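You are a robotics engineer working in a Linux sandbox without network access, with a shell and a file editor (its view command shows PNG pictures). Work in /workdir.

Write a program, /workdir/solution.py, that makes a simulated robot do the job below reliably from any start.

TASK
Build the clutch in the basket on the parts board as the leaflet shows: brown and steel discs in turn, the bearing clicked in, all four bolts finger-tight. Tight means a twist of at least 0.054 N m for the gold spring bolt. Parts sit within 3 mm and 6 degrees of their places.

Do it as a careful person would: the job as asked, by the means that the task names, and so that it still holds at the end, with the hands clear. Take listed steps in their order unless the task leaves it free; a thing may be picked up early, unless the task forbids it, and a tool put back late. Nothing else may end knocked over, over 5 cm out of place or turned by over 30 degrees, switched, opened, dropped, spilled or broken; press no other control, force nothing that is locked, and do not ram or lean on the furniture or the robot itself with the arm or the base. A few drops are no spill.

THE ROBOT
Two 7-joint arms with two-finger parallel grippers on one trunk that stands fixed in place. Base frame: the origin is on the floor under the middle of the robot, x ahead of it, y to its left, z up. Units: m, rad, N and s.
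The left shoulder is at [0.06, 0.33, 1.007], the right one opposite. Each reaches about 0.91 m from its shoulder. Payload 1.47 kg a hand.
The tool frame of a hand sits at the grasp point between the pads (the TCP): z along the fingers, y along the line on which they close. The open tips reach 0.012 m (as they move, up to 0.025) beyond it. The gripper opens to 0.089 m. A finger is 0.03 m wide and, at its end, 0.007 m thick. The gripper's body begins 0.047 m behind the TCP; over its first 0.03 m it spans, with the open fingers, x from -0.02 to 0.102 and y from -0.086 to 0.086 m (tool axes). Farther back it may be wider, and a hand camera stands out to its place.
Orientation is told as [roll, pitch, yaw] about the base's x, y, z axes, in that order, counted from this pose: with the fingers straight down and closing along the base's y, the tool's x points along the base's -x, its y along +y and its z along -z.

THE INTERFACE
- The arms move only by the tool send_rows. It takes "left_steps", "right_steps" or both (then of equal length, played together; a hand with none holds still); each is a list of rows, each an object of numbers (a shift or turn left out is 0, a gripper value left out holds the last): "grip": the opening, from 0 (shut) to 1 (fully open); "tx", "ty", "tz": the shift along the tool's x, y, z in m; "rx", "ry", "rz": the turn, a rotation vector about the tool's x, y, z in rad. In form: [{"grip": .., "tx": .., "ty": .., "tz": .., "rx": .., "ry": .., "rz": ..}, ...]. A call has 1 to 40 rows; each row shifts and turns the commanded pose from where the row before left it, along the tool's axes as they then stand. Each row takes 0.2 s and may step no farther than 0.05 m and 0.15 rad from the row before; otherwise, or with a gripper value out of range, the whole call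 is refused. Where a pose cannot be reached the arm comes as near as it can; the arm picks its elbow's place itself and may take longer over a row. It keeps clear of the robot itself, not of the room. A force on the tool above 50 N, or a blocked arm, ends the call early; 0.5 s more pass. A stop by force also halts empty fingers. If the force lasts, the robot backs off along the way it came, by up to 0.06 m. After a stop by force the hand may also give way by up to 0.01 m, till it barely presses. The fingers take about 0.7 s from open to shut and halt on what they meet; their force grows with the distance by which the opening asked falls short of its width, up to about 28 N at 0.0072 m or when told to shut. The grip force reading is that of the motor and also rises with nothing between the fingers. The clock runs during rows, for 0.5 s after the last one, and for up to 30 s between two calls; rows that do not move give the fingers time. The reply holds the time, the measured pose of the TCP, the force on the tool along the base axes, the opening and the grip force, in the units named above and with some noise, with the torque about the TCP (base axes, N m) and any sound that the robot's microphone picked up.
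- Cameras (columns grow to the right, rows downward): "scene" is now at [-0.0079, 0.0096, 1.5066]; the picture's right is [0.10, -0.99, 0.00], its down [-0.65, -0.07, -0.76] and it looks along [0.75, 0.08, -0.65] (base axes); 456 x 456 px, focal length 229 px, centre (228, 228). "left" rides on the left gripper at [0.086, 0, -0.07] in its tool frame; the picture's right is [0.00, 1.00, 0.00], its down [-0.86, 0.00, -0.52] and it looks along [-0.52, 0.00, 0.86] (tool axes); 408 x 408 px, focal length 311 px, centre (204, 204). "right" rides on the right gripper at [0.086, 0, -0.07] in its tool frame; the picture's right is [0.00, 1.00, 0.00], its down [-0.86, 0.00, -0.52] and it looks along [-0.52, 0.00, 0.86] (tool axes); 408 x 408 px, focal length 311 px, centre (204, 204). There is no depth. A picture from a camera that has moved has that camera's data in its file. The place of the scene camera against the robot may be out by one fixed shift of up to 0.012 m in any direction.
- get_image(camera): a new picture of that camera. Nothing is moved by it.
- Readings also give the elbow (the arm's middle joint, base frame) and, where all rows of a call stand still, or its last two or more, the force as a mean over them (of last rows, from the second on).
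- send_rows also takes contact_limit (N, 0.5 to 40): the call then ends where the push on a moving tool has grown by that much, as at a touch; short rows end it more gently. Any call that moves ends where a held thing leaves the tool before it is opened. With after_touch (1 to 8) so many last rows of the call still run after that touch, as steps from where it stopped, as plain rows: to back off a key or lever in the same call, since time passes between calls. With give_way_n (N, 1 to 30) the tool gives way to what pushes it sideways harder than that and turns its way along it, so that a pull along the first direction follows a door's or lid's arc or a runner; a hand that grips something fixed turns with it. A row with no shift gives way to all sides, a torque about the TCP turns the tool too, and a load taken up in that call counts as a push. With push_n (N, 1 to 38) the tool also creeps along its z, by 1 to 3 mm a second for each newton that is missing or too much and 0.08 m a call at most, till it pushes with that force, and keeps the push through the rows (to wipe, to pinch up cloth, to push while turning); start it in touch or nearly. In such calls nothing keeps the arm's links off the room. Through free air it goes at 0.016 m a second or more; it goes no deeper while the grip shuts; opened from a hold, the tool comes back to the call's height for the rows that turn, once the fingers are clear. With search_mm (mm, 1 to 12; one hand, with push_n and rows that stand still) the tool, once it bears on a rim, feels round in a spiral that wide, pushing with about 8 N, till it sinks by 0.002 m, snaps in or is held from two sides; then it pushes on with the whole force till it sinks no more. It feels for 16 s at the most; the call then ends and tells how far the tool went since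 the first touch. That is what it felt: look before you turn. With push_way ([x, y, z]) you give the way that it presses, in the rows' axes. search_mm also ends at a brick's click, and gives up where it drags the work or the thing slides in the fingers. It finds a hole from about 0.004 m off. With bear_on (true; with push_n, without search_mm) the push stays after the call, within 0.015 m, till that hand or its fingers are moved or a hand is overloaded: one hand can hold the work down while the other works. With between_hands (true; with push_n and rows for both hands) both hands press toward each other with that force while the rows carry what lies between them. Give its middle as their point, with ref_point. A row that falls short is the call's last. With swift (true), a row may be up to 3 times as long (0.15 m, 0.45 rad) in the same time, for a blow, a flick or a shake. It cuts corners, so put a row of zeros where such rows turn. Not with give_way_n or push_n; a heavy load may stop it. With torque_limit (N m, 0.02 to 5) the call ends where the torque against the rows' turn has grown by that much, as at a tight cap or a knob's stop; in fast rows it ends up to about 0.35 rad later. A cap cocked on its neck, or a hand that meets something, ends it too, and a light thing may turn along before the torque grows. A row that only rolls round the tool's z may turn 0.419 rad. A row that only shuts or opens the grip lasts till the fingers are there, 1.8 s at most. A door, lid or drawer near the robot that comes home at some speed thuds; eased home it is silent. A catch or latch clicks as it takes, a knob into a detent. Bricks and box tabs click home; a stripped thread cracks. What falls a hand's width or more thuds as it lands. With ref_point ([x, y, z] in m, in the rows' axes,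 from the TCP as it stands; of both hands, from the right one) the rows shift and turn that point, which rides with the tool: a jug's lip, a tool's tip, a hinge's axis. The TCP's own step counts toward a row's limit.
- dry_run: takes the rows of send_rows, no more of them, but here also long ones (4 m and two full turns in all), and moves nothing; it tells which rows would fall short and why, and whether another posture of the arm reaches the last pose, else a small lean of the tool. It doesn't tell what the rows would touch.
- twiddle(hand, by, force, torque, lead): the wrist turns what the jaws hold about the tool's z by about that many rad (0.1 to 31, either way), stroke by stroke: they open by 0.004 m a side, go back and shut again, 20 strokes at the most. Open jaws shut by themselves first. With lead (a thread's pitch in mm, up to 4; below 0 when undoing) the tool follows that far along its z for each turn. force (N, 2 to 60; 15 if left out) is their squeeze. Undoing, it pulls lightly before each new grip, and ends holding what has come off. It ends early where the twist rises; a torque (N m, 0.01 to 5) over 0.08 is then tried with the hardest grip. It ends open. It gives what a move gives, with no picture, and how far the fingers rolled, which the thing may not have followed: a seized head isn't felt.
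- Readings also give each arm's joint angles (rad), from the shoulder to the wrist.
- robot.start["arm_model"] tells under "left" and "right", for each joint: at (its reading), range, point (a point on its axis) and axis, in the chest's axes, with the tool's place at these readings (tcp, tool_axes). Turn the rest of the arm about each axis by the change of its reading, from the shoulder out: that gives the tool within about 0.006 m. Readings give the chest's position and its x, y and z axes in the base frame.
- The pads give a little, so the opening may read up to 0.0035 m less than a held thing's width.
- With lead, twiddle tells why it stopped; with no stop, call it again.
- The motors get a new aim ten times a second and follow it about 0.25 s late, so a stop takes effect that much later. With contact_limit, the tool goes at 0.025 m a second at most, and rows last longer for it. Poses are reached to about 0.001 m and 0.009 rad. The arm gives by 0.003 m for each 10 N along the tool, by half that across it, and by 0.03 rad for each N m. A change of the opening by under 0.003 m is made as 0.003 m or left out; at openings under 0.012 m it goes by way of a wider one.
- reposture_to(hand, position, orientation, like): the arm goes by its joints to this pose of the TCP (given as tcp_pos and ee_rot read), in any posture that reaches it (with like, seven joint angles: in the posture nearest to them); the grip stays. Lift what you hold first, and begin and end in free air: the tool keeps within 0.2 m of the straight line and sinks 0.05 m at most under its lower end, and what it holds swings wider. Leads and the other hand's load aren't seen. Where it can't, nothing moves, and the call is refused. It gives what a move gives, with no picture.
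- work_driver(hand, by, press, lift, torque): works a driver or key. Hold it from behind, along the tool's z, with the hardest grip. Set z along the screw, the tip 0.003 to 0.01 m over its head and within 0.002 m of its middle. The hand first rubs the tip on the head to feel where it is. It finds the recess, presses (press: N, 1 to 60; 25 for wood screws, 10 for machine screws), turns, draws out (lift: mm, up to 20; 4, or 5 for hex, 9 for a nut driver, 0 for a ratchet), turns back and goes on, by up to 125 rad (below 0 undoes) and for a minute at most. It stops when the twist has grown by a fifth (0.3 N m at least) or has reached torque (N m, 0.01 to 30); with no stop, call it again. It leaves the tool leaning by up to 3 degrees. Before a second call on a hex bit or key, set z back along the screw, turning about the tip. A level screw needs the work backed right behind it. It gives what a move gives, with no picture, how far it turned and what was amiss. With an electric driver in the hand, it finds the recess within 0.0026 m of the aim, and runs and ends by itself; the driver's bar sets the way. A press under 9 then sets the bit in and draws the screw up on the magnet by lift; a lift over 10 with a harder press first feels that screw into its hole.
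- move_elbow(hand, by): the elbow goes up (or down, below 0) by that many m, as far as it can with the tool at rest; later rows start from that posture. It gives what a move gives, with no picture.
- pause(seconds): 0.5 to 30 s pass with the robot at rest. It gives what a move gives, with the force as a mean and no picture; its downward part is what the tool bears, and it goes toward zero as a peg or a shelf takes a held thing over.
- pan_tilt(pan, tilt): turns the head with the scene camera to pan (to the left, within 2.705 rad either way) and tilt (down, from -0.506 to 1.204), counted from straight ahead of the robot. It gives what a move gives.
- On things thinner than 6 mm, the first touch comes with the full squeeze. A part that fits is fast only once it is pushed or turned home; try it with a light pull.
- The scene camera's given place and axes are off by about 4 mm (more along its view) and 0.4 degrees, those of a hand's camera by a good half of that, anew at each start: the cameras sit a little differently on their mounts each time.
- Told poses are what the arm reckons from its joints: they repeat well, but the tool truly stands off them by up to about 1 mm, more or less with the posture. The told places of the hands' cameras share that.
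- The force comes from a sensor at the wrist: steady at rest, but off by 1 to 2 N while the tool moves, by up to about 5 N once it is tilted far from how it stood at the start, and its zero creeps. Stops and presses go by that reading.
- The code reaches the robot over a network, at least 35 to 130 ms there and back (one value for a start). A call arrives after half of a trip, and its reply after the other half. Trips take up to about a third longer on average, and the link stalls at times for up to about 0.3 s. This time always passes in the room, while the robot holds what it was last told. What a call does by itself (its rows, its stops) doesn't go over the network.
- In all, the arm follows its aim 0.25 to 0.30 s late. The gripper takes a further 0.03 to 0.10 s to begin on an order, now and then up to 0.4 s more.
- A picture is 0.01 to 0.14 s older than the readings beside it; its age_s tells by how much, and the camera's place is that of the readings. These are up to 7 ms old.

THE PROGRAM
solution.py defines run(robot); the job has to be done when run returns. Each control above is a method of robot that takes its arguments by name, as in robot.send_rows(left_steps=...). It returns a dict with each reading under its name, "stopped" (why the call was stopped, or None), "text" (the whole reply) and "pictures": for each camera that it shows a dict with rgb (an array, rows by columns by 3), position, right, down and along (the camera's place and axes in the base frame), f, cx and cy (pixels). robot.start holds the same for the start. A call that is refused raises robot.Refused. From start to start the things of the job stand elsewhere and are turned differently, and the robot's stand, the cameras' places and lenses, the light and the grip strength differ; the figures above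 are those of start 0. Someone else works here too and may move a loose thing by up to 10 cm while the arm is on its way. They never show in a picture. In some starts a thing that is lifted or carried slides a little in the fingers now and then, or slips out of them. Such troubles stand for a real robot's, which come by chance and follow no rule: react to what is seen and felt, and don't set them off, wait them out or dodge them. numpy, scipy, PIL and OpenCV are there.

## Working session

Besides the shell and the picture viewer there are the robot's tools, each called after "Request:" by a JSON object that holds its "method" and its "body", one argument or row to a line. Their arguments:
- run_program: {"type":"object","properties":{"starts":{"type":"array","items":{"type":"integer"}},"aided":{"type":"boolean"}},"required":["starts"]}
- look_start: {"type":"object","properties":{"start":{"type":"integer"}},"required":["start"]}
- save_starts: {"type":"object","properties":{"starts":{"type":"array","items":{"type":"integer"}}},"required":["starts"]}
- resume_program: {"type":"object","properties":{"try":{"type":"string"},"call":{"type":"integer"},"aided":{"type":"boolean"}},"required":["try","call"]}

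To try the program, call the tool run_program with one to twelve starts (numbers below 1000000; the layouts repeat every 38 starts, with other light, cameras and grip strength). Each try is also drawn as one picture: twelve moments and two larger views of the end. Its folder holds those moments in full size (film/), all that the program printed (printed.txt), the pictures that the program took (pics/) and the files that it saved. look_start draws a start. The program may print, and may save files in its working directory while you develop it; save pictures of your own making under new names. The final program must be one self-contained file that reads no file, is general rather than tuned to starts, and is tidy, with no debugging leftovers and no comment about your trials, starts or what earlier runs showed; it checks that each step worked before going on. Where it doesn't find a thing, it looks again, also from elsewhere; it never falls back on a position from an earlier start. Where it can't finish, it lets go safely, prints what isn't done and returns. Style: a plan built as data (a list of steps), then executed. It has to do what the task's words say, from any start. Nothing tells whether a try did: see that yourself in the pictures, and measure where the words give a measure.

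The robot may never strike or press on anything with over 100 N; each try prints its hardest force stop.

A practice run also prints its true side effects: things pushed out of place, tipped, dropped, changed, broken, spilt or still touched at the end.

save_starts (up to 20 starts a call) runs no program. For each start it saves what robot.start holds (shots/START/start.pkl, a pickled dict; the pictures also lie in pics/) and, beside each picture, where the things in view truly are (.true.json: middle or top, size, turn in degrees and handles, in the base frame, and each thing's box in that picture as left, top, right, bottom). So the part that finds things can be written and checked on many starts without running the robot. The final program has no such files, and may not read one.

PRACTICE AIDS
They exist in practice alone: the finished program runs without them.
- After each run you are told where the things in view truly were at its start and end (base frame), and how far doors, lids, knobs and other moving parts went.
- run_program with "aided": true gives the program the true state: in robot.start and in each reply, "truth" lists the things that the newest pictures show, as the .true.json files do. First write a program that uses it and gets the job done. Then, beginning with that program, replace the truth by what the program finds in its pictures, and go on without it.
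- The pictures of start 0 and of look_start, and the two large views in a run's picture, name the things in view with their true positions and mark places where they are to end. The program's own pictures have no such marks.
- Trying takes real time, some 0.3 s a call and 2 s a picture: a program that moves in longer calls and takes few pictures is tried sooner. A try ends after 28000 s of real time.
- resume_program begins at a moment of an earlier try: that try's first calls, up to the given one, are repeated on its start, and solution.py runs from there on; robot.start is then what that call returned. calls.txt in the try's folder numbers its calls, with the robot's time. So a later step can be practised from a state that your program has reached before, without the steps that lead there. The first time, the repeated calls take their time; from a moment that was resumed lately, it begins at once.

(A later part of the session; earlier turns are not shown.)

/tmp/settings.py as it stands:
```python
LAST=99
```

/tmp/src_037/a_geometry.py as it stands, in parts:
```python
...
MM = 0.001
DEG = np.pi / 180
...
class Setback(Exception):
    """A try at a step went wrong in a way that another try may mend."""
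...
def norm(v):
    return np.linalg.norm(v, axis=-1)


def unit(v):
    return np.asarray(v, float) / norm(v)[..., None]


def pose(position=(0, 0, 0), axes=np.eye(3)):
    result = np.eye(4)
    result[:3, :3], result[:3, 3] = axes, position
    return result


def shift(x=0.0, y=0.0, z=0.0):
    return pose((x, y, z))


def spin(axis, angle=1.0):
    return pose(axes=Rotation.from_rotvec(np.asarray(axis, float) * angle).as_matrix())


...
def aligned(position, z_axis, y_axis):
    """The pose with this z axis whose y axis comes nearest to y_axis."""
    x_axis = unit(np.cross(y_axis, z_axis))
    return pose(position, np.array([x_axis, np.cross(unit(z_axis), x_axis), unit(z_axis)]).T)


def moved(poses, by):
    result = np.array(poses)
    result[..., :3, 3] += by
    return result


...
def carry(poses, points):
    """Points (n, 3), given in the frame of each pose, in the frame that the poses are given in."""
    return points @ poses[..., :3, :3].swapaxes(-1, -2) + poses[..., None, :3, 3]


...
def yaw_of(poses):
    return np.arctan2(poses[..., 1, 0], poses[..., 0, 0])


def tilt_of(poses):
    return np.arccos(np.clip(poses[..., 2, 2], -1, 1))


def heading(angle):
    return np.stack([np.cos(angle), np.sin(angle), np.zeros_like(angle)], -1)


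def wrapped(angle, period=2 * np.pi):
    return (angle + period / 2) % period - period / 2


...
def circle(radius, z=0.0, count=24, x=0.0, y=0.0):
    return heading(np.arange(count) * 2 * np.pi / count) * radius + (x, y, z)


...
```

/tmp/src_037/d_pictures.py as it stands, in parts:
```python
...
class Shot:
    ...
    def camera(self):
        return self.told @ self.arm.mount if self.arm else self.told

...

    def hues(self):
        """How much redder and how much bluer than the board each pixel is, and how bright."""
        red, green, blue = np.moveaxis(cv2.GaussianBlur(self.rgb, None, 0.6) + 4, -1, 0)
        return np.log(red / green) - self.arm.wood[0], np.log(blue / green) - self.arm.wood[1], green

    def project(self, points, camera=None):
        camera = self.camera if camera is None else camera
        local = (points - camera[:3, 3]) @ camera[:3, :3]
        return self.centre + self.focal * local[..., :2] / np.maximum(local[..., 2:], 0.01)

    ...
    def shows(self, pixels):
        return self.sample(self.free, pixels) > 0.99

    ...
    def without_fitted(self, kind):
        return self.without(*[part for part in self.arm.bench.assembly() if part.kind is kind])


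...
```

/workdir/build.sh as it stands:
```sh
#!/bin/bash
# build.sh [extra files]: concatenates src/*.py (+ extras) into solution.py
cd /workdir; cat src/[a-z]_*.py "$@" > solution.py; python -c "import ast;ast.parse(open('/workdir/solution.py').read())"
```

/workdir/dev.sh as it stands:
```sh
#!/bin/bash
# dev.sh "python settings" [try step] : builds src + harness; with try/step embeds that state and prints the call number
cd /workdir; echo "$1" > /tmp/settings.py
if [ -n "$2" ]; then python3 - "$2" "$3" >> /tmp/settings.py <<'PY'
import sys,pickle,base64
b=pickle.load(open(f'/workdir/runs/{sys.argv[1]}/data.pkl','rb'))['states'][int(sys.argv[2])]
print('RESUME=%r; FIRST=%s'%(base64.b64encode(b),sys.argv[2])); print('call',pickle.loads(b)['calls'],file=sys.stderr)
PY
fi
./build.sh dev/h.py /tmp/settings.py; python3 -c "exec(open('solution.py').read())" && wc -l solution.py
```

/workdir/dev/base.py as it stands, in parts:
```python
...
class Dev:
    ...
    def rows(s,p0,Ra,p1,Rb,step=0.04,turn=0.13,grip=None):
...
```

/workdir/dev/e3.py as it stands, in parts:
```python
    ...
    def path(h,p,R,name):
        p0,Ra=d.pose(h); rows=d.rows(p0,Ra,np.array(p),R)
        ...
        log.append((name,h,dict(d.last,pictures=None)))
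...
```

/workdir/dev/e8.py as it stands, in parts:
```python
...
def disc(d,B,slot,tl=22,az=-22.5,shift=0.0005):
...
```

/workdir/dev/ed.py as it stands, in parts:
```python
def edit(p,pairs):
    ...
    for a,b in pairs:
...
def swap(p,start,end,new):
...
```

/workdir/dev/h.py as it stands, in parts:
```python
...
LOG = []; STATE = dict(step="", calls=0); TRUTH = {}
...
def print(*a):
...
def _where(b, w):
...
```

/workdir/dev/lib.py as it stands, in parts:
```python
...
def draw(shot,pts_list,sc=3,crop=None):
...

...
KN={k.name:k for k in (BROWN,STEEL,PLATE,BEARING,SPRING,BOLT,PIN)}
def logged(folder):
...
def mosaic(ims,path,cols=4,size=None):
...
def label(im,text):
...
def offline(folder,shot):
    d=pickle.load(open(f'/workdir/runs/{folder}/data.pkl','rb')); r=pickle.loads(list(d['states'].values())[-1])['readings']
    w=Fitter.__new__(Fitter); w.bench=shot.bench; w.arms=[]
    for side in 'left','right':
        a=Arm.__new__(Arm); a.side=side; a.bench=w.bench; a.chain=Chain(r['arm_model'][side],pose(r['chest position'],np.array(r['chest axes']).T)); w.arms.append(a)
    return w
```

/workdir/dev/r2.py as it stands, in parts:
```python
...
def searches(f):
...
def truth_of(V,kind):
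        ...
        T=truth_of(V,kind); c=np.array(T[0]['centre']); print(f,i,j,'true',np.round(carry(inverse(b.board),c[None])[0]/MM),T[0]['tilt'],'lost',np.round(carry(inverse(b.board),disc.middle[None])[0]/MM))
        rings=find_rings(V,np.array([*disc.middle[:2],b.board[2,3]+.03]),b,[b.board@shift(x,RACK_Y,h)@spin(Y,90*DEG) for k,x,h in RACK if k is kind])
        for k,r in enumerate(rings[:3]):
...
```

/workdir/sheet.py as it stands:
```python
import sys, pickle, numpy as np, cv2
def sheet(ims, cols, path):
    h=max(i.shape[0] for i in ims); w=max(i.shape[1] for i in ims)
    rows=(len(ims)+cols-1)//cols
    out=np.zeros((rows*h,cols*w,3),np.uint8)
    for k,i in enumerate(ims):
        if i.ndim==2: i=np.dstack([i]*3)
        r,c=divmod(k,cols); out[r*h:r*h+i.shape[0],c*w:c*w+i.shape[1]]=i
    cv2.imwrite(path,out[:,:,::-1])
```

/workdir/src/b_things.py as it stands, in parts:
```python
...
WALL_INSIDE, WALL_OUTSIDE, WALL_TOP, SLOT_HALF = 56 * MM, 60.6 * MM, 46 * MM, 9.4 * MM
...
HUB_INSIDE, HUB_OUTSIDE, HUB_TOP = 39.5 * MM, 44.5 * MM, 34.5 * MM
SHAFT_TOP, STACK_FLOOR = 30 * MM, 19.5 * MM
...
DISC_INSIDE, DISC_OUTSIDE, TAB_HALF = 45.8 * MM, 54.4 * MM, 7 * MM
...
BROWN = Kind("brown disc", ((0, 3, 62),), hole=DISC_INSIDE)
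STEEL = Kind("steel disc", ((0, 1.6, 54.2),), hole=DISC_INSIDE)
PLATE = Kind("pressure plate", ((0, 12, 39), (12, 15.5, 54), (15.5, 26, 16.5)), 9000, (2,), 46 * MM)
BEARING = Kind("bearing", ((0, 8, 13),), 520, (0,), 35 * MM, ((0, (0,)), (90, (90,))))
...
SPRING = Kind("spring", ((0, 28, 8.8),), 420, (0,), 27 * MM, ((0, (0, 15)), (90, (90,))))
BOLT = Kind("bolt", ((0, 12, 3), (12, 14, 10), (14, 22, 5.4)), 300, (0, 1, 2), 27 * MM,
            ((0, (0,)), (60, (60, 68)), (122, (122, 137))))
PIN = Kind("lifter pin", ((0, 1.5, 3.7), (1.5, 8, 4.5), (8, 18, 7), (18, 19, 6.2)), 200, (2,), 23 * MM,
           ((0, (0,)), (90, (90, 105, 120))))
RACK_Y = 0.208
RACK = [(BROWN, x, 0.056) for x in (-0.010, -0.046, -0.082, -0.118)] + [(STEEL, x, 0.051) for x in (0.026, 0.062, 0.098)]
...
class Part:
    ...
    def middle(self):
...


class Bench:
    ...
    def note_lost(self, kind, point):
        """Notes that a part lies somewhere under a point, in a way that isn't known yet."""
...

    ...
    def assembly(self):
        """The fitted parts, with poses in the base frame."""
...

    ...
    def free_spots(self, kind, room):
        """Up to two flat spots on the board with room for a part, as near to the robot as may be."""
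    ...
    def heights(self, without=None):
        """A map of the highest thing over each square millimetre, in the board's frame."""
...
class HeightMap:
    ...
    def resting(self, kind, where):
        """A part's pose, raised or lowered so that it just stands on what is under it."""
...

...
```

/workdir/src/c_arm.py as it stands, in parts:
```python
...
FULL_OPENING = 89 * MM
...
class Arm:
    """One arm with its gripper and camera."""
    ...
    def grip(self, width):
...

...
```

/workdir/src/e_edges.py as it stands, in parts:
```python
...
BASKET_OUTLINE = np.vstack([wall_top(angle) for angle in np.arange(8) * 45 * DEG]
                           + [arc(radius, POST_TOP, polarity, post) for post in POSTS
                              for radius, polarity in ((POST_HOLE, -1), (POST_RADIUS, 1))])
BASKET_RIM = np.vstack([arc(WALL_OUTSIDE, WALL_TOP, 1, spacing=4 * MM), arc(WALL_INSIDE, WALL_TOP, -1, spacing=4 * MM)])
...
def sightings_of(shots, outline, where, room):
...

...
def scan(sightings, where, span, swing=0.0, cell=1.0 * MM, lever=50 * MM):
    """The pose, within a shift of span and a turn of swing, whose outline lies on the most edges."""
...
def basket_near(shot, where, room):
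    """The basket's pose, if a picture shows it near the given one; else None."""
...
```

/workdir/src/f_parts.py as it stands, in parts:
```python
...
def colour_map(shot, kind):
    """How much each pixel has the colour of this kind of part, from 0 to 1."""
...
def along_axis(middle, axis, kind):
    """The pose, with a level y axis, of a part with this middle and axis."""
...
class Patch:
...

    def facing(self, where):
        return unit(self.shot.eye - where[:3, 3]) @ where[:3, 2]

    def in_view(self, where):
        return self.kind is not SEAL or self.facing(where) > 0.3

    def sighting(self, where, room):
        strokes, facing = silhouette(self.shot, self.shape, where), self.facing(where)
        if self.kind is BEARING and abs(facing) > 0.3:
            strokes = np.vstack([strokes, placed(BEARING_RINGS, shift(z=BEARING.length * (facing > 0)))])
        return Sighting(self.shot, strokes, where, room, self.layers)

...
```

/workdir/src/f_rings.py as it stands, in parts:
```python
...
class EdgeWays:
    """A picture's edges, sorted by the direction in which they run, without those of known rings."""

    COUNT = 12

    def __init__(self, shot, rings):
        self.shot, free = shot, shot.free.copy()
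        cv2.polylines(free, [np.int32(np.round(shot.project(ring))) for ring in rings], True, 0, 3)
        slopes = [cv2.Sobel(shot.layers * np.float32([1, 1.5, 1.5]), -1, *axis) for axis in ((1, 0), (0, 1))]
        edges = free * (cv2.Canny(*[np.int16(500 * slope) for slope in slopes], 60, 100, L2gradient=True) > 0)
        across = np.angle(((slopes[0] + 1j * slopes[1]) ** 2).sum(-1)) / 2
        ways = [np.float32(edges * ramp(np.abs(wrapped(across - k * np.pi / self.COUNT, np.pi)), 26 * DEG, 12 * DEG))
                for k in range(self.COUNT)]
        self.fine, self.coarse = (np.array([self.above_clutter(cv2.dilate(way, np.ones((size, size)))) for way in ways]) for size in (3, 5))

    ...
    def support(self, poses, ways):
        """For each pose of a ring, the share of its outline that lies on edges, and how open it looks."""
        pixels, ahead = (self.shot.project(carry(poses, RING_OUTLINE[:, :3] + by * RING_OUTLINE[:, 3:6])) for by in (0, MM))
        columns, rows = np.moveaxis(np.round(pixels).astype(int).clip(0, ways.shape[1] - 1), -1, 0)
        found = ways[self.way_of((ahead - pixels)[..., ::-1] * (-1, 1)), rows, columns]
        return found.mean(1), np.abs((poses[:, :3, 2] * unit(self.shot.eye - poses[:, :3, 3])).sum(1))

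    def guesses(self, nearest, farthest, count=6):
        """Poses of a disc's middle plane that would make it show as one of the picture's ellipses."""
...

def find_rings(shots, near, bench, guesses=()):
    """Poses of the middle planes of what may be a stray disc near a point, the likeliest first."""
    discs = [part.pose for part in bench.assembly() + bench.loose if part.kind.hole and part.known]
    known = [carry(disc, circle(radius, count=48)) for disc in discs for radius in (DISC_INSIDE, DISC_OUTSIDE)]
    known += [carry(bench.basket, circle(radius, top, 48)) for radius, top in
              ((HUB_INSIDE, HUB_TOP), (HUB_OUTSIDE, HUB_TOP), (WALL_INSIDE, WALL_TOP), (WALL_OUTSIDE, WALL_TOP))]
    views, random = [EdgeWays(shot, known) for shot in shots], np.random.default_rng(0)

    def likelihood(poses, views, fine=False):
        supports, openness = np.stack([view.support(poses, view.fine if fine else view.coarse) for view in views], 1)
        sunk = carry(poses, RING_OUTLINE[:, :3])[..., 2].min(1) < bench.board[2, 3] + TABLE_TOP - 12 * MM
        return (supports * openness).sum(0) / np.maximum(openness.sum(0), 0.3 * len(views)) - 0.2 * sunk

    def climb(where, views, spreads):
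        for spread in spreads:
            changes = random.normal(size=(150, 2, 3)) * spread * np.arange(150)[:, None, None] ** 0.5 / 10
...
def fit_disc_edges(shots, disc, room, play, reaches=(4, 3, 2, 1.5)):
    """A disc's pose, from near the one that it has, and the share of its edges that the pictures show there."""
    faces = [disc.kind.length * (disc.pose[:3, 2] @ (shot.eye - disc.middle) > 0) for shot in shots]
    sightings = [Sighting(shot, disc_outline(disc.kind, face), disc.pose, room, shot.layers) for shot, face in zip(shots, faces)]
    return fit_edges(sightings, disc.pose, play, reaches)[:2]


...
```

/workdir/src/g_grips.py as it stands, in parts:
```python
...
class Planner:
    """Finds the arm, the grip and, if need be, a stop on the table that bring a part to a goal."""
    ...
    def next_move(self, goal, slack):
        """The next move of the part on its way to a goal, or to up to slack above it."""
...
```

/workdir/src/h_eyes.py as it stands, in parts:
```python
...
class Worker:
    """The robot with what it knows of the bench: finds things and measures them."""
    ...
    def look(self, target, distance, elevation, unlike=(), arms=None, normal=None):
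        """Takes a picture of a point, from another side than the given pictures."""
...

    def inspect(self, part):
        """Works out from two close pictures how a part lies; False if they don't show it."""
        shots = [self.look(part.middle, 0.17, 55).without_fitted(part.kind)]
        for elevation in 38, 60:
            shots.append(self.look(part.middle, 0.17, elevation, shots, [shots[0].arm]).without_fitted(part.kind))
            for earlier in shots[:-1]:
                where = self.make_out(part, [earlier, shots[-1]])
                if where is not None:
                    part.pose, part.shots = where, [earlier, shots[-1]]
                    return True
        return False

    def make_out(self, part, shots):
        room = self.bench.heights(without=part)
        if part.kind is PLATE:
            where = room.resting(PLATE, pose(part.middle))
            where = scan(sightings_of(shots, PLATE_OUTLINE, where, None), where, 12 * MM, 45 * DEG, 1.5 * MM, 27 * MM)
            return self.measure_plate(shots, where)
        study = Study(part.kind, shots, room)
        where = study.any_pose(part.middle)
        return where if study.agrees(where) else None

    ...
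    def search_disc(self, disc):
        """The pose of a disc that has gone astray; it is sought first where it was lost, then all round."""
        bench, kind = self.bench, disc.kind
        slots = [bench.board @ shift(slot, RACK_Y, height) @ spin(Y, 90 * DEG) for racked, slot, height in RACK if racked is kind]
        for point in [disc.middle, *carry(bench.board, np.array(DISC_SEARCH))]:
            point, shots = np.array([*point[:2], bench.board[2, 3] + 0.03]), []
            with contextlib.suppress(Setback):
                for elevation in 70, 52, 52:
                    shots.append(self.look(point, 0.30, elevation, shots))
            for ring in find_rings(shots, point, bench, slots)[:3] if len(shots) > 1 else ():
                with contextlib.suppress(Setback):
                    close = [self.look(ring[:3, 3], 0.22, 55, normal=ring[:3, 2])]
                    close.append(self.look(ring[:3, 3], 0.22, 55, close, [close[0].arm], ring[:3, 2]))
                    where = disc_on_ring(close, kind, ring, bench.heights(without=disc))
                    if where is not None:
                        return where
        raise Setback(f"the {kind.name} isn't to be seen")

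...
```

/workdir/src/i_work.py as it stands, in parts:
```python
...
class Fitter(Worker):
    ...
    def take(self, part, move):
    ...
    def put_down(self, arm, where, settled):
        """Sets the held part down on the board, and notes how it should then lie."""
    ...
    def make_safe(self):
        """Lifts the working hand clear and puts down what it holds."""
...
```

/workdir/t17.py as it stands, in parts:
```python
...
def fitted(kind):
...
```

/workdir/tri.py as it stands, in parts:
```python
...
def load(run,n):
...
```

View /workdir/v/a.png

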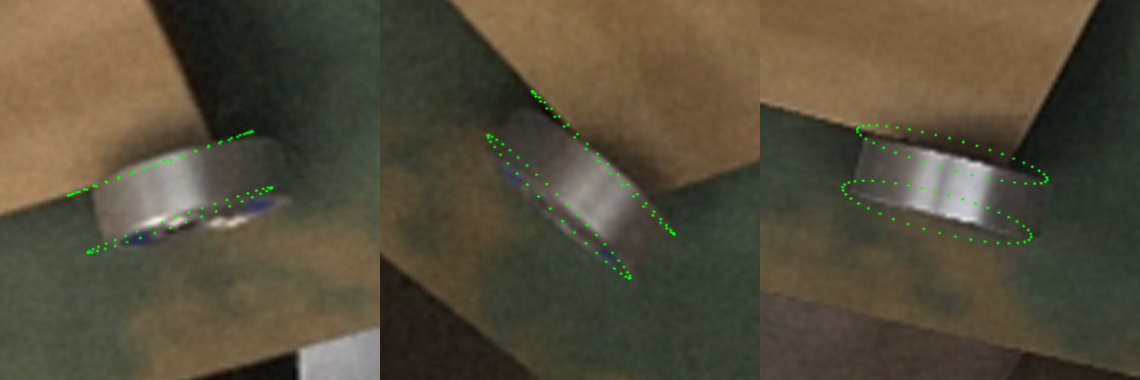

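```bash
cd /workdir && cat > /tmp/e.py <<'E'
exec(open('/workdir/dev/ed.py').read())
swap('src/h_eyes.py','    def inspect(','    def make_out(','''    def inspect(self, part):
        """Works out from two close pictures how a part lies; False if they don't show it.

        A bearing that both show edge on is looked at once more, as its face tells which way up it is.
        """
        shots, edge_on = [self.look(part.middle, 0.17, 55).without_fitted(part.kind)], None
        for elevation in 38, 60:
            shots.append(self.look(part.middle, 0.17, elevation, shots, [shots[0].arm], edge_on).without_fitted(part.kind))
            for pair in [[earlier, shots[-1]] for earlier in shots[:-1]]:
                where = self.make_out(part, pair)
                if where is not None:
                    part.pose, part.shots = where, pair
                    if part.kind is not BEARING or len(shots) > 2 or max(abs(shot.facing(where)) for shot in pair) > 0.4:
                        return True
                    edge_on = where[:3, 2]
        return False

''')
edit('src/d_pictures.py',[('''    def hues(self):''','''    def facing(self, where):
        """How squarely the z axis of a pose points at the camera, from -1 to 1."""
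        return (unit(self.eye - where[..., :3, 3]) * where[..., :3, 2]).sum(-1)

    def hues(self):''')])
edit('src/f_parts.py',[('''    def facing(self, where):
        return unit(self.shot.eye - where[:3, 3]) @ where[:3, 2]

''',''),("self.shape, where), self.facing(where)","self.shape, where), self.shot.facing(where)"),("or self.facing(where) > 0.3","or self.shot.facing(where) > 0.3")])
edit('src/f_rings.py',[("np.abs((poses[:, :3, 2] * unit(self.shot.eye - poses[:, :3, 3])).sum(1))","np.abs(self.shot.facing(poses))"),
("(disc.pose[:3, 2] @ (shot.eye - disc.middle) > 0)","(shot.facing(disc.pose) > 0)")])
E
python3 /tmp/e.py; cat > dev/r3.py <<'E'
# caches all first triples of wide views of logged disc searches, with the true place
exec(open('/workdir/dev/r2.py').read().split('if len(sys.argv)')[0])
cases=[]
for f in sorted(glob.glob('/workdir/runs/03[5678]_*')):
    f=os.path.basename(f)
    for S,i,j in searches(f):
        V=S[i:i+3]; b=V[0].bench; kind=BROWN if 'brown' in V[0].e['step'] else STEEL
        if len(V)<3 or V[2].e['tag']!='look<search_disc': continue
        T=truth_of(V,kind)
        if T: cases.append((f,i,kind.name,np.array(T[0]['centre']),T[0]['tilt']))
pickle.dump(cases,open('/workdir/dev/rcases.pkl','wb')); print(len(cases))
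E
python3 dev/r3.py; cat > dev/r4.py <<'E'
exec(open('/workdir/dev/lib.py').read())
if os.path.exists('/tmp/variant.py'): exec(open('/tmp/variant.py').read())
cases=pickle.load(open('/workdir/dev/rcases.pkl','rb')); out=[]; cache={}
sel=eval(sys.argv[1]) if len(sys.argv)>1 else range(len(cases))
for n in sel:
    f,i,kn,c,tilt=cases[n]
    if f not in cache: cache={f:logged(f)}
    V=cache[f][i:i+3]; b=V[0].bench; kind=KN[kn]; disc=next(p for p in b.loose if p.kind is kind); disc.known=False; t0=time.time()
    args=(V,np.array([*disc.middle[:2],b.board[2,3]+.03]),b,[b.board@shift(x,RACK_Y,h)@spin(Y,90*DEG) for k,x,h in RACK if k is kind])
    rings=find_rings(*args) if 'kind' not in find_rings.__code__.co_varnames[:5] else find_rings(V,kind,*args[1:])
    e=[norm(r[:3,3]-c)/MM for r in rings]; rank=next((k for k,x in enumerate(e) if x<8),None)
    out.append('%d:%s%d %s%s'%(n,kn[0],min(tilt,180-tilt),'r%d'%rank if rank is not None else 'MISS',' (%.0f)'%min(e+[999]) if rank is None else ''))
print(' | '.join(out),'%.0fs'%(time.time()-t0))
E
rm -f /tmp/variant.py; (python3 dev/r4.py "range(0,len(cases),2)" > /tmp/o1 &  python3 dev/r4.py "range(1,len(cases),2)" > /tmp/o2; wait); cat /tmp/o1 /tmp/o2
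```

```text
42
0:b13 r0 | 2:b45 r0 | 4:b90 r0 | 6:b28 r0 | 8:s2 r0 | 10:b90 r0 | 12:s1 r0 | 14:s1 r0 | 16:b26 r0 | 18:b54 MISS (145) | 20:b27 MISS (999) | 22:b13 r0 | 24:b33 r0 | 26:b54 MISS (12) | 28:b32 r0 | 30:b57 r0 | 32:b27 MISS (165) | 34:b61 r0 | 36:s1 r0 | 38:s2 r0 | 40:b0 MISS (155) 14s
1:s29 r0 | 3:s11 r0 | 5:s66 r0 | 7:b28 r0 | 9:s2 r0 | 11:s1 r0 | 13:b13 r0 | 15:s1 r0 | 17:b25 r0 | 19:s34 r0 | 21:b28 MISS (12) | 23:s32 r0 | 25:s90 r0 | 27:s35 r0 | 29:s38 r0 | 31:s2 r0 | 33:s13 r0 | 35:b27 r0 | 37:b31 r0 | 39:b20 r0 | 41:b90 r0 13s
```

```bash
cd /workdir && python3 dev/r2.py 038_start1912 2>&1 | cut -c1-200; cat > /tmp/q.py <<'E'
exec(open('/workdir/dev/lib.py').read())
cases=pickle.load(open('/workdir/dev/rcases.pkl','rb')); ims=[]
for n in 18,20,26,32:
    f,i,kn,c,tilt=cases[n]; V=logged(f)[i:i+3]
    print(n,f,i,[int(norm(s.eye-c)/MM) for s in V])
    for s in V: ims.append(label(draw(s,[(c[None]+circle(0.002),(0,255,0))],1),str(n)))
mosaic(ims,'/workdir/v/a.png',6,260)
E
python3 /tmp/q.py
```

```text
038_start1912 25 70 true [-44. 113.  22.] 160 lost [-50.  77.  -1.]
   ring err 1 t158 -> err 0.7 t20 share 0.60 0.58 brown [0.67 0.61]
   ring err 6 t123 -> err 7.7 t53 share 0.36 0.38 brown [0.37 0.11]
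   ring err 78 t81 -> err 74.8 t85 share 0.42 0.41 brown [0.02 0.  ]
18 036_start0 17 [272, 307, 287]
20 036_start0 44 [316, 273, 325]
26 036_start2 17 [277, 275, 315]
32 036_start20 43 [305, 293, 318]
```

View /workdir/v/a.png

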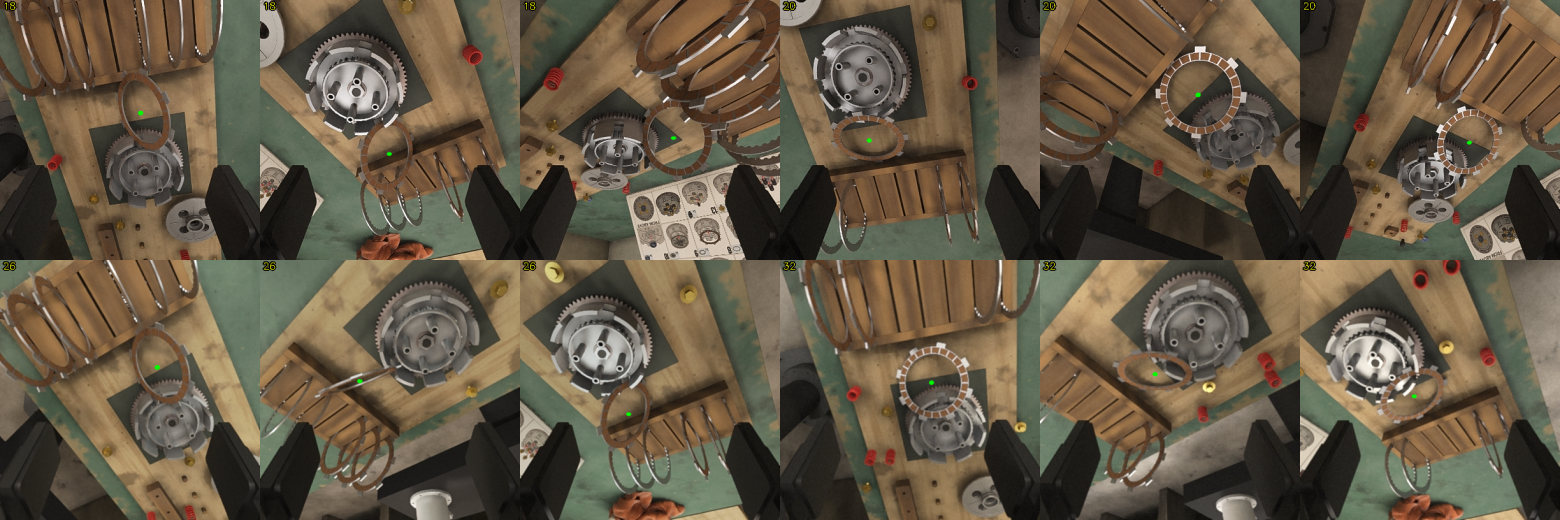

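```bash
cd /workdir && cat > /tmp/q.py <<'E'
exec(open('/workdir/dev/lib.py').read())
cases=pickle.load(open('/workdir/dev/rcases.pkl','rb')); ims=[]
for n in 18,20,26,32:
    f,i,kn,c,tilt=cases[n]; V=logged(f)[i:i+3]; b=V[0].bench; disc=next(p for p in b.loose if p.kind is BROWN); disc.known=False
    discs = [part.pose for part in b.assembly() + b.loose if part.kind.hole and part.known]
    known = [carry(d, circle(radius, count=48)) for d in discs for radius in (DISC_INSIDE, DISC_OUTSIDE)]
    known += [carry(b.basket, circle(radius, top, 48)) for radius, top in ((HUB_INSIDE, HUB_TOP), (HUB_OUTSIDE, HUB_TOP), (WALL_INSIDE, WALL_TOP), (WALL_OUTSIDE, WALL_TOP))]
    views=[EdgeWays(s,known) for s in V]
    P=np.array([aligned(c,Z*np.cos(min(tilt,180-tilt)*DEG)+heading(a)*np.sin(tilt*DEG),X+.01) for a in np.arange(0,360,3)*DEG])
    sup=np.array([v.support(P,v.coarse)[0] for v in views]); k=sup.sum(0).argmax()
    print(n,'coarse',sup[:,k].round(2),'fine',np.round([v.support(P[k:k+1],v.fine)[0][0] for v in views],2))
    for v in views:
        G=np.array(list(v.guesses(0.21,0.38,12)))[::2]; d=[norm(v.shot.project(g[:3,3])-v.shot.project(c)) for g in G]; print('   guess px',np.round(d).astype(int),v.support(G,v.coarse)[0][[0,5,11]].round(2))
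    for s,v in list(zip(V,views))[:1]:
        ims.append(np.uint8(np.dstack([np.clip(v.fine.max(0),0,1)*255]*3))); ims.append(np.uint8(np.dstack([cv2.morphologyEx(np.float32(colour_map(s,BROWN)),cv2.MORPH_CLOSE,np.ones((3,3)))*255]*3)))
mosaic(ims,'/workdir/v/a.png',4,340)
E
python3 /tmp/q.py
```

```text
18 coarse [0.25 0.19 0.32] fine [0.27 0.23 0.35]
   guess px [103 160 187  36 203 193 180 101  59  18  18  19] [0.14 0.14 0.11]
   guess px [212  49 183 190 124  92 141  81 199 130  45 183] [0.14 0.24 0.19]
   guess px [218 139 123 130 124 133   5 202 177 126 166   7] [0.19 0.16 0.15]
20 coarse [0.25 0.29 0.24] fine [0.26 0.29 0.28]
   guess px [104  89  19 185 112 110   2 152 200  94 179 122] [0.25 0.19 0.14]
   guess px [178 188 205 200 127 212  51   3  74 196  22  49] [0.29 0.18 0.11]
   guess px [145 137 140 199 159  35  53   5 212  25 107 248] [-0.    0.23  0.08]
26 coarse [0.25 0.24 0.35] fine [0.24 0.2  0.36]
   guess px [133 119 148 156 143  18 207 184   4 168 190 211] [0.14 0.24 0.2 ]
   guess px [159 164 152 173 138 136 112 184  60 144 210 114] [0.23 0.13 0.19]
   guess px [ 79   6   7  87  78 204 198  44 204 192  80  26] [0.27 0.09 0.17]
32 coarse [0.25 0.22 0.24] fine [0.27 0.22 0.28]
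   guess px [ 86  81 145 155 149 206  23   7 152  16  30 186] [0.17 0.14 0.19]
   guess px [ 72  12  94   8  94  82 103 119 128  83  21 106] [0.18 0.05 0.11]
   guess px [174  90  84 179 174 172 187 135 119 115  73  90] [0.15 0.17 0.17]
```

View /workdir/v/a.png

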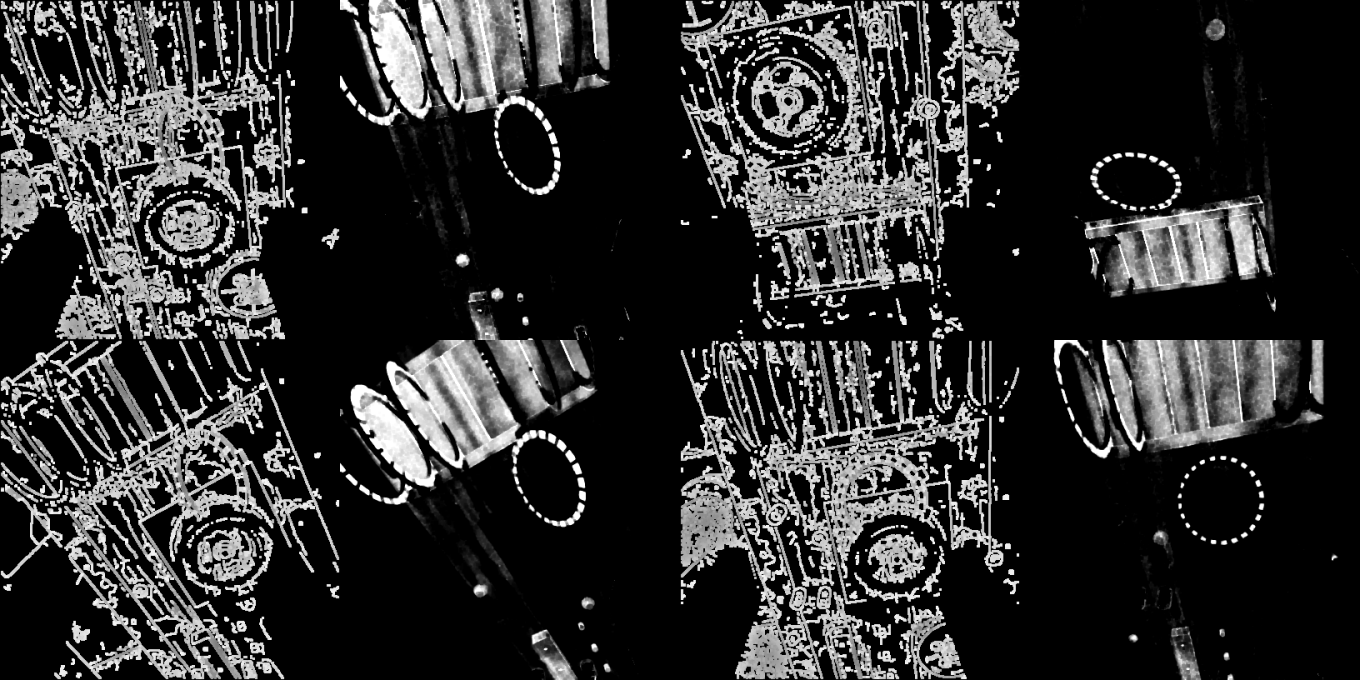

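```bash
cd /workdir && cat > /tmp/e.py <<'E'
exec(open('/workdir/dev/ed.py').read())
edit('src/f_rings.py',[
('''    """A picture's edges, sorted by the direction in which they run, without those of known rings."""''','''    """The edges in a picture's layers, sorted by the direction in which they run, without those of known rings."""'''),
("def __init__(self, shot, rings):","def __init__(self, shot, layers, rings):"),
("cv2.Sobel(shot.layers * np.float32([1, 1.5, 1.5]), -1, *axis) for","np.atleast_3d(cv2.Sobel(layers, -1, *axis)) for"),
("def find_rings(shots, near, bench, guesses=()):",'''def brown_layer(shot):
    """The picture's brown, with the gaps between a disc's linings closed."""
    brown = cv2.morphologyEx(np.float32(colour_map(shot, BROWN)), cv2.MORPH_CLOSE, cv2.getStructuringElement(cv2.MORPH_ELLIPSE, (7, 7)))
    return cv2.GaussianBlur(0.2 * cv2.dilate(brown, np.ones((3, 3))), None, 1.5)


def find_rings(shots, kind, near, bench, guesses=()):'''),
("    views, random = [EdgeWays(shot, known) for shot in shots], np.random.default_rng(0)\n",
"""    views = [EdgeWays(shot, shot.layers * np.float32([1, 1.5, 1.5]), known) for shot in shots]
    views += [EdgeWays(shot, brown_layer(shot), known) for shot in shots if kind is BROWN]
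    random = np.random.default_rng(0)
""")])
edit('src/h_eyes.py',[("find_rings(shots, point, bench, slots)","find_rings(shots, kind, point, bench, slots)")])
edit('dev/r2.py',[("find_rings(V,np","find_rings(V,kind,np")])
E
python3 /tmp/e.py; (python3 dev/r4.py "[n for n in range(len(cases)) if 'brown' in cases[n][2]][::2]" > /tmp/o1 &  python3 dev/r4.py "[n for n in range(len(cases)) if 'brown' in cases[n][2]][1::2]" > /tmp/o2; wait); cat /tmp/o1 /tmp/o2
```

```text
0:b13 r0 | 4:b90 r0 | 7:b28 r0 | 13:b13 r0 | 17:b25 r0 | 20:b27 r0 | 22:b13 r0 | 26:b54 r0 | 30:b57 r0 | 34:b61 r0 | 37:b31 r0 | 40:b0 r0 36s
2:b45 r0 | 6:b28 r0 | 10:b90 r0 | 16:b26 r0 | 18:b54 r0 | 21:b28 r0 | 24:b33 r0 | 28:b32 r0 | 32:b27 r0 | 35:b27 r0 | 39:b20 r0 | 41:b90 r0 34s
```

```bash
cd /workdir && cat > dev/p4.py <<'E'
# plans for an upside-down bearing; and re-finding a moved basket
exec(open('/workdir/dev/lib.py').read())
for f in '038_start1927','037_start1150','038_start1907','038_start1902':
    S=logged(f); s=[s for s in S if s.e['step']=='bearing' and s.e['tag']=='take<fit_part'][0 if f[-2:]!='27' else -1]; w=offline(f,s); b=s.bench
    p=next(p for p in b.loose if p.kind is BEARING); room=b.heights(without=p)
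    p.pose=room.resting(BEARING,along_axis(p.middle,-Z,BEARING)); t0=time.time(); out=[]
    if f[-2:]=='27': p.pose=along_axis((b.basket@shift(-.0096,0,.0543))[:3,3],-Z,BEARING)
    for _ in range(5):
        m=Planner(w.arms,b,p).next_move(b.basket@shift(z=.045),2.5*MM); t=lambda x:180.4-tilt_of(x@m.grip.tool)/DEG
        if m is None or m.end is None: out.append('rough' if m else 'none'); break
        out.append('%s lean %d tools %d/%d cost %.1f -> %s'%(m.arm.side,m.grip.lean/DEG,t(m.start),t(m.end),m.grip.cost,'seat' if m.settled is None else round(tilt_of(m.settled)/DEG)))
        if m.settled is None: break
        p.pose=m.settled
    print(f,out,'%.0fs'%(time.time()-t0))
rng=np.random.default_rng(0); res=[]
for f in '038_start1912','038_start1924','038_start1934','036_start0','036_start20':
    for s in [s for s in logged(f) if s.e['tag']=='look<search_disc' and norm(s.eye-s.bench.basket[:3,3])>0.26 and s.shows(s.project(s.bench.basket[:3,3]+circle(.065,.046))).all() and s.camera[2,2]<-0.85][:4]:
        true=s.bench.basket; a=rng.uniform(0,6.3); prior=moved(true,rng.uniform(.02,.1)*heading(a))@spin(Z,rng.uniform(-.5,.5)); t0=time.time()
        where = scan(sightings_of([s], BASKET_RIM, prior, None), prior, 0.11, cell=2 * MM)
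        where = scan(sightings_of([s], BASKET_OUTLINE, where, None), where, 3 * MM, 45 * DEG); found=basket_near(s,where,None)
        res.append('None(%.0f)'%(norm((where-true)[:3,3])/MM) if found is None else '%.1f/%.1f'%(norm((found-true)[:3,3])/MM,wrapped(yaw_of(found)-yaw_of(true))/DEG))
print(res,time.time()-t0)
E
python3 dev/p4.py
```

```text
038_start1927 ['right lean 135 tools 45/47 cost 4.1 -> 90', 'right lean -90 tools 0/0 cost 0.0 -> 90', 'right lean 59 tools 30/60 cost 0.5 -> 0', 'left lean 0 tools 0/0 cost 2.3 -> seat'] 19sTraceback (most recent call last):
  File "/workdir/dev/p4.py", line 9, in <module>
    m=Planner(w.arms,b,p).next_move(b.basket@shift(z=.045),2.5*MM); t=lambda x:180.4-tilt_of(x@m.grip.tool)/DEG
  File "/workdir/src/g_grips.py", line 193, in next_move
    return self.rough_move()
           ~~~~~~~~~~~~~~~^^
  File "/workdir/src/g_grips.py", line 215, in rough_move
    return self.any_move(grips)
           ~~~~~~~~~~~~~^^^^^^^
  File "/workdir/src/g_grips.py", line 245, in any_move
    ways = [4 * norm((tools - arm.aim)[:, :3, 3]) + 0.3 * norm(rotation_vector(inverse(arm.aim) @ tools)) for arm in self.arms]
                              ^^^^^^^
AttributeError: 'Arm' object has no attribute 'aim'
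```

```bash
cd /workdir && sed -i "s/a.side=side; a.bench=w.bench;/a.side=side; a.aim=shot.e['tool']; a.bench=w.bench;/" dev/lib.py && sed -i "s/for f in '038_start1927','037_start1150'/for f in '037_start1150'/" dev/p4.py && python3 dev/p4.py
```

```text
037_start1150 ['rough'] 7s
038_start1907 ['right lean 135 tools 45/47 cost 4.1 -> 90', 'left lean -90 tools 0/0 cost 0.0 -> 90', 'right lean 59 tools 30/60 cost 0.5 -> 0', 'left lean 0 tools 0/0 cost 2.3 -> seat'] 15s
038_start1902 ['right lean -119 tools 60/30 cost 0.0 -> 90', 'right lean 59 tools 33/60 cost 0.5 -> 0', 'right lean 0 tools 0/0 cost 2.3 -> seat'] 9s
['0.5/0.1', '0.5/0.4', '0.4/0.1', '0.9/-0.1', 'None(29)', '1.0/-0.4', '0.6/0.2', '0.4/-0.1', '0.2/0.0', '1.0/-0.1', '1.1/0.3', '0.6/0.3', '0.4/0.0', '0.8/0.2'] 0.5924942493438721
```

```bash
cd /workdir && cat > dev/x5.py <<'E'
# forced drops of small parts
DROP = dict(rows=None); CHOICES = [2, 4, 6, 8, 10, 12, 14, 16, 18, 21]
_send = Arm.send
def send(self, rows, **o):
    if DROP["rows"] is not None and self.load and "grip" not in rows[0] and not o:
        if DROP["rows"] < len(rows):
            n = DROP["rows"]; rows = [dict(r) for r in rows[:n + 2]]; rows[n]["grip"] = (self.width + 0.008) / FULL_OPENING; DROP["rows"] = None
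            _send(self, rows); self.aim = self.tool
            if self.load: self.bench.note_lost(self.load.kind, Part(self.load.kind, self.tool @ self.load.pose).middle); self.load = None
            raise Setback("forced drop at %s" % _where(self.bench, self.tool))
        DROP["rows"] -= len(rows)
    return _send(self, rows, **o)
Arm.send = send
def flip_bearing(f):
    for _ in range(5):
        part = f.find(BEARING)
        if tilt_of(part.pose) > 170 * DEG: return
        room = f.bench.heights(without=part); spot = f.bench.free_spots(BEARING, room)[0]
        goal = room.resting(BEARING, along_axis(spot, -Z, BEARING))
        move = Planner(f.arms, f.bench, part).next_move(goal, 3 * MM)
        f.take(part, move); f.put_down(move.arm, move.end, goal if move.settled is None else move.settled)
_find = Worker.find
def find(self, kind):
    n = len(LOG); p = _find(self, kind)
    T = [(norm(np.array(t["centre"]) - p.middle), t) for t in TRUTH.get("now") or [] if KINDS.get(t["name"]) is kind]
    if STATE.get("dropped"):
        d, t = min(T, key=lambda x: x[0]) if T else (0.999, dict(tilt=-1))
        print("   found", kind.name, _where(self.bench, p.pose), "after", len(LOG) - n, "#%d" % n, "err %.1f tilt %d/%d" % (d / MM, tilt_of(p.pose) / DEG, t["tilt"]))
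    return p
Worker.find = find
KINDS={'red clutch spring':SPRING,'gold spring bolt':BOLT,'black lifter pin':PIN,'blue release bearing':BEARING,'four-cup pressure plate':PLATE}
_attempt = attempt
def attempt(f, step):
    rng = np.random.default_rng(int(abs(f.readings["left_joint angles"][0] + f.readings["right_joint angles"][0]) * 1e6) % 99991); DROP["rows"] = None; STATE["dropped"] = False
    if step.kind is PLATE: f.bench.fitted.append(Part(BROWN, shift(z=STACK_FLOOR)))
    if step.name == "bearing" and rng.random() < 0.35:
        try: flip_bearing(f); print("  flipped"); STATE["dropped"] = True
        except Exception as e: print("  flip failed", e); f.make_safe()
    elif step.name in ("pressure plate", "bearing", "spring 2", "spring 4", "bolt 2", "bolt 4", "lifter pin"):
        DROP["rows"] = int(rng.choice(CHOICES)); STATE["dropped"] = True
    ok = _attempt(f, step)
    if not ok and step.kind is not PLATE and step.kind: print("  GAVE UP", step.name); return True
    return ok
E
./dev.sh "$(cat dev/x5.py)
SKIP=('disc','tightening'); TRIES=6; SAME_SETBACKS=3"
```

```text
2498 solution.py
```

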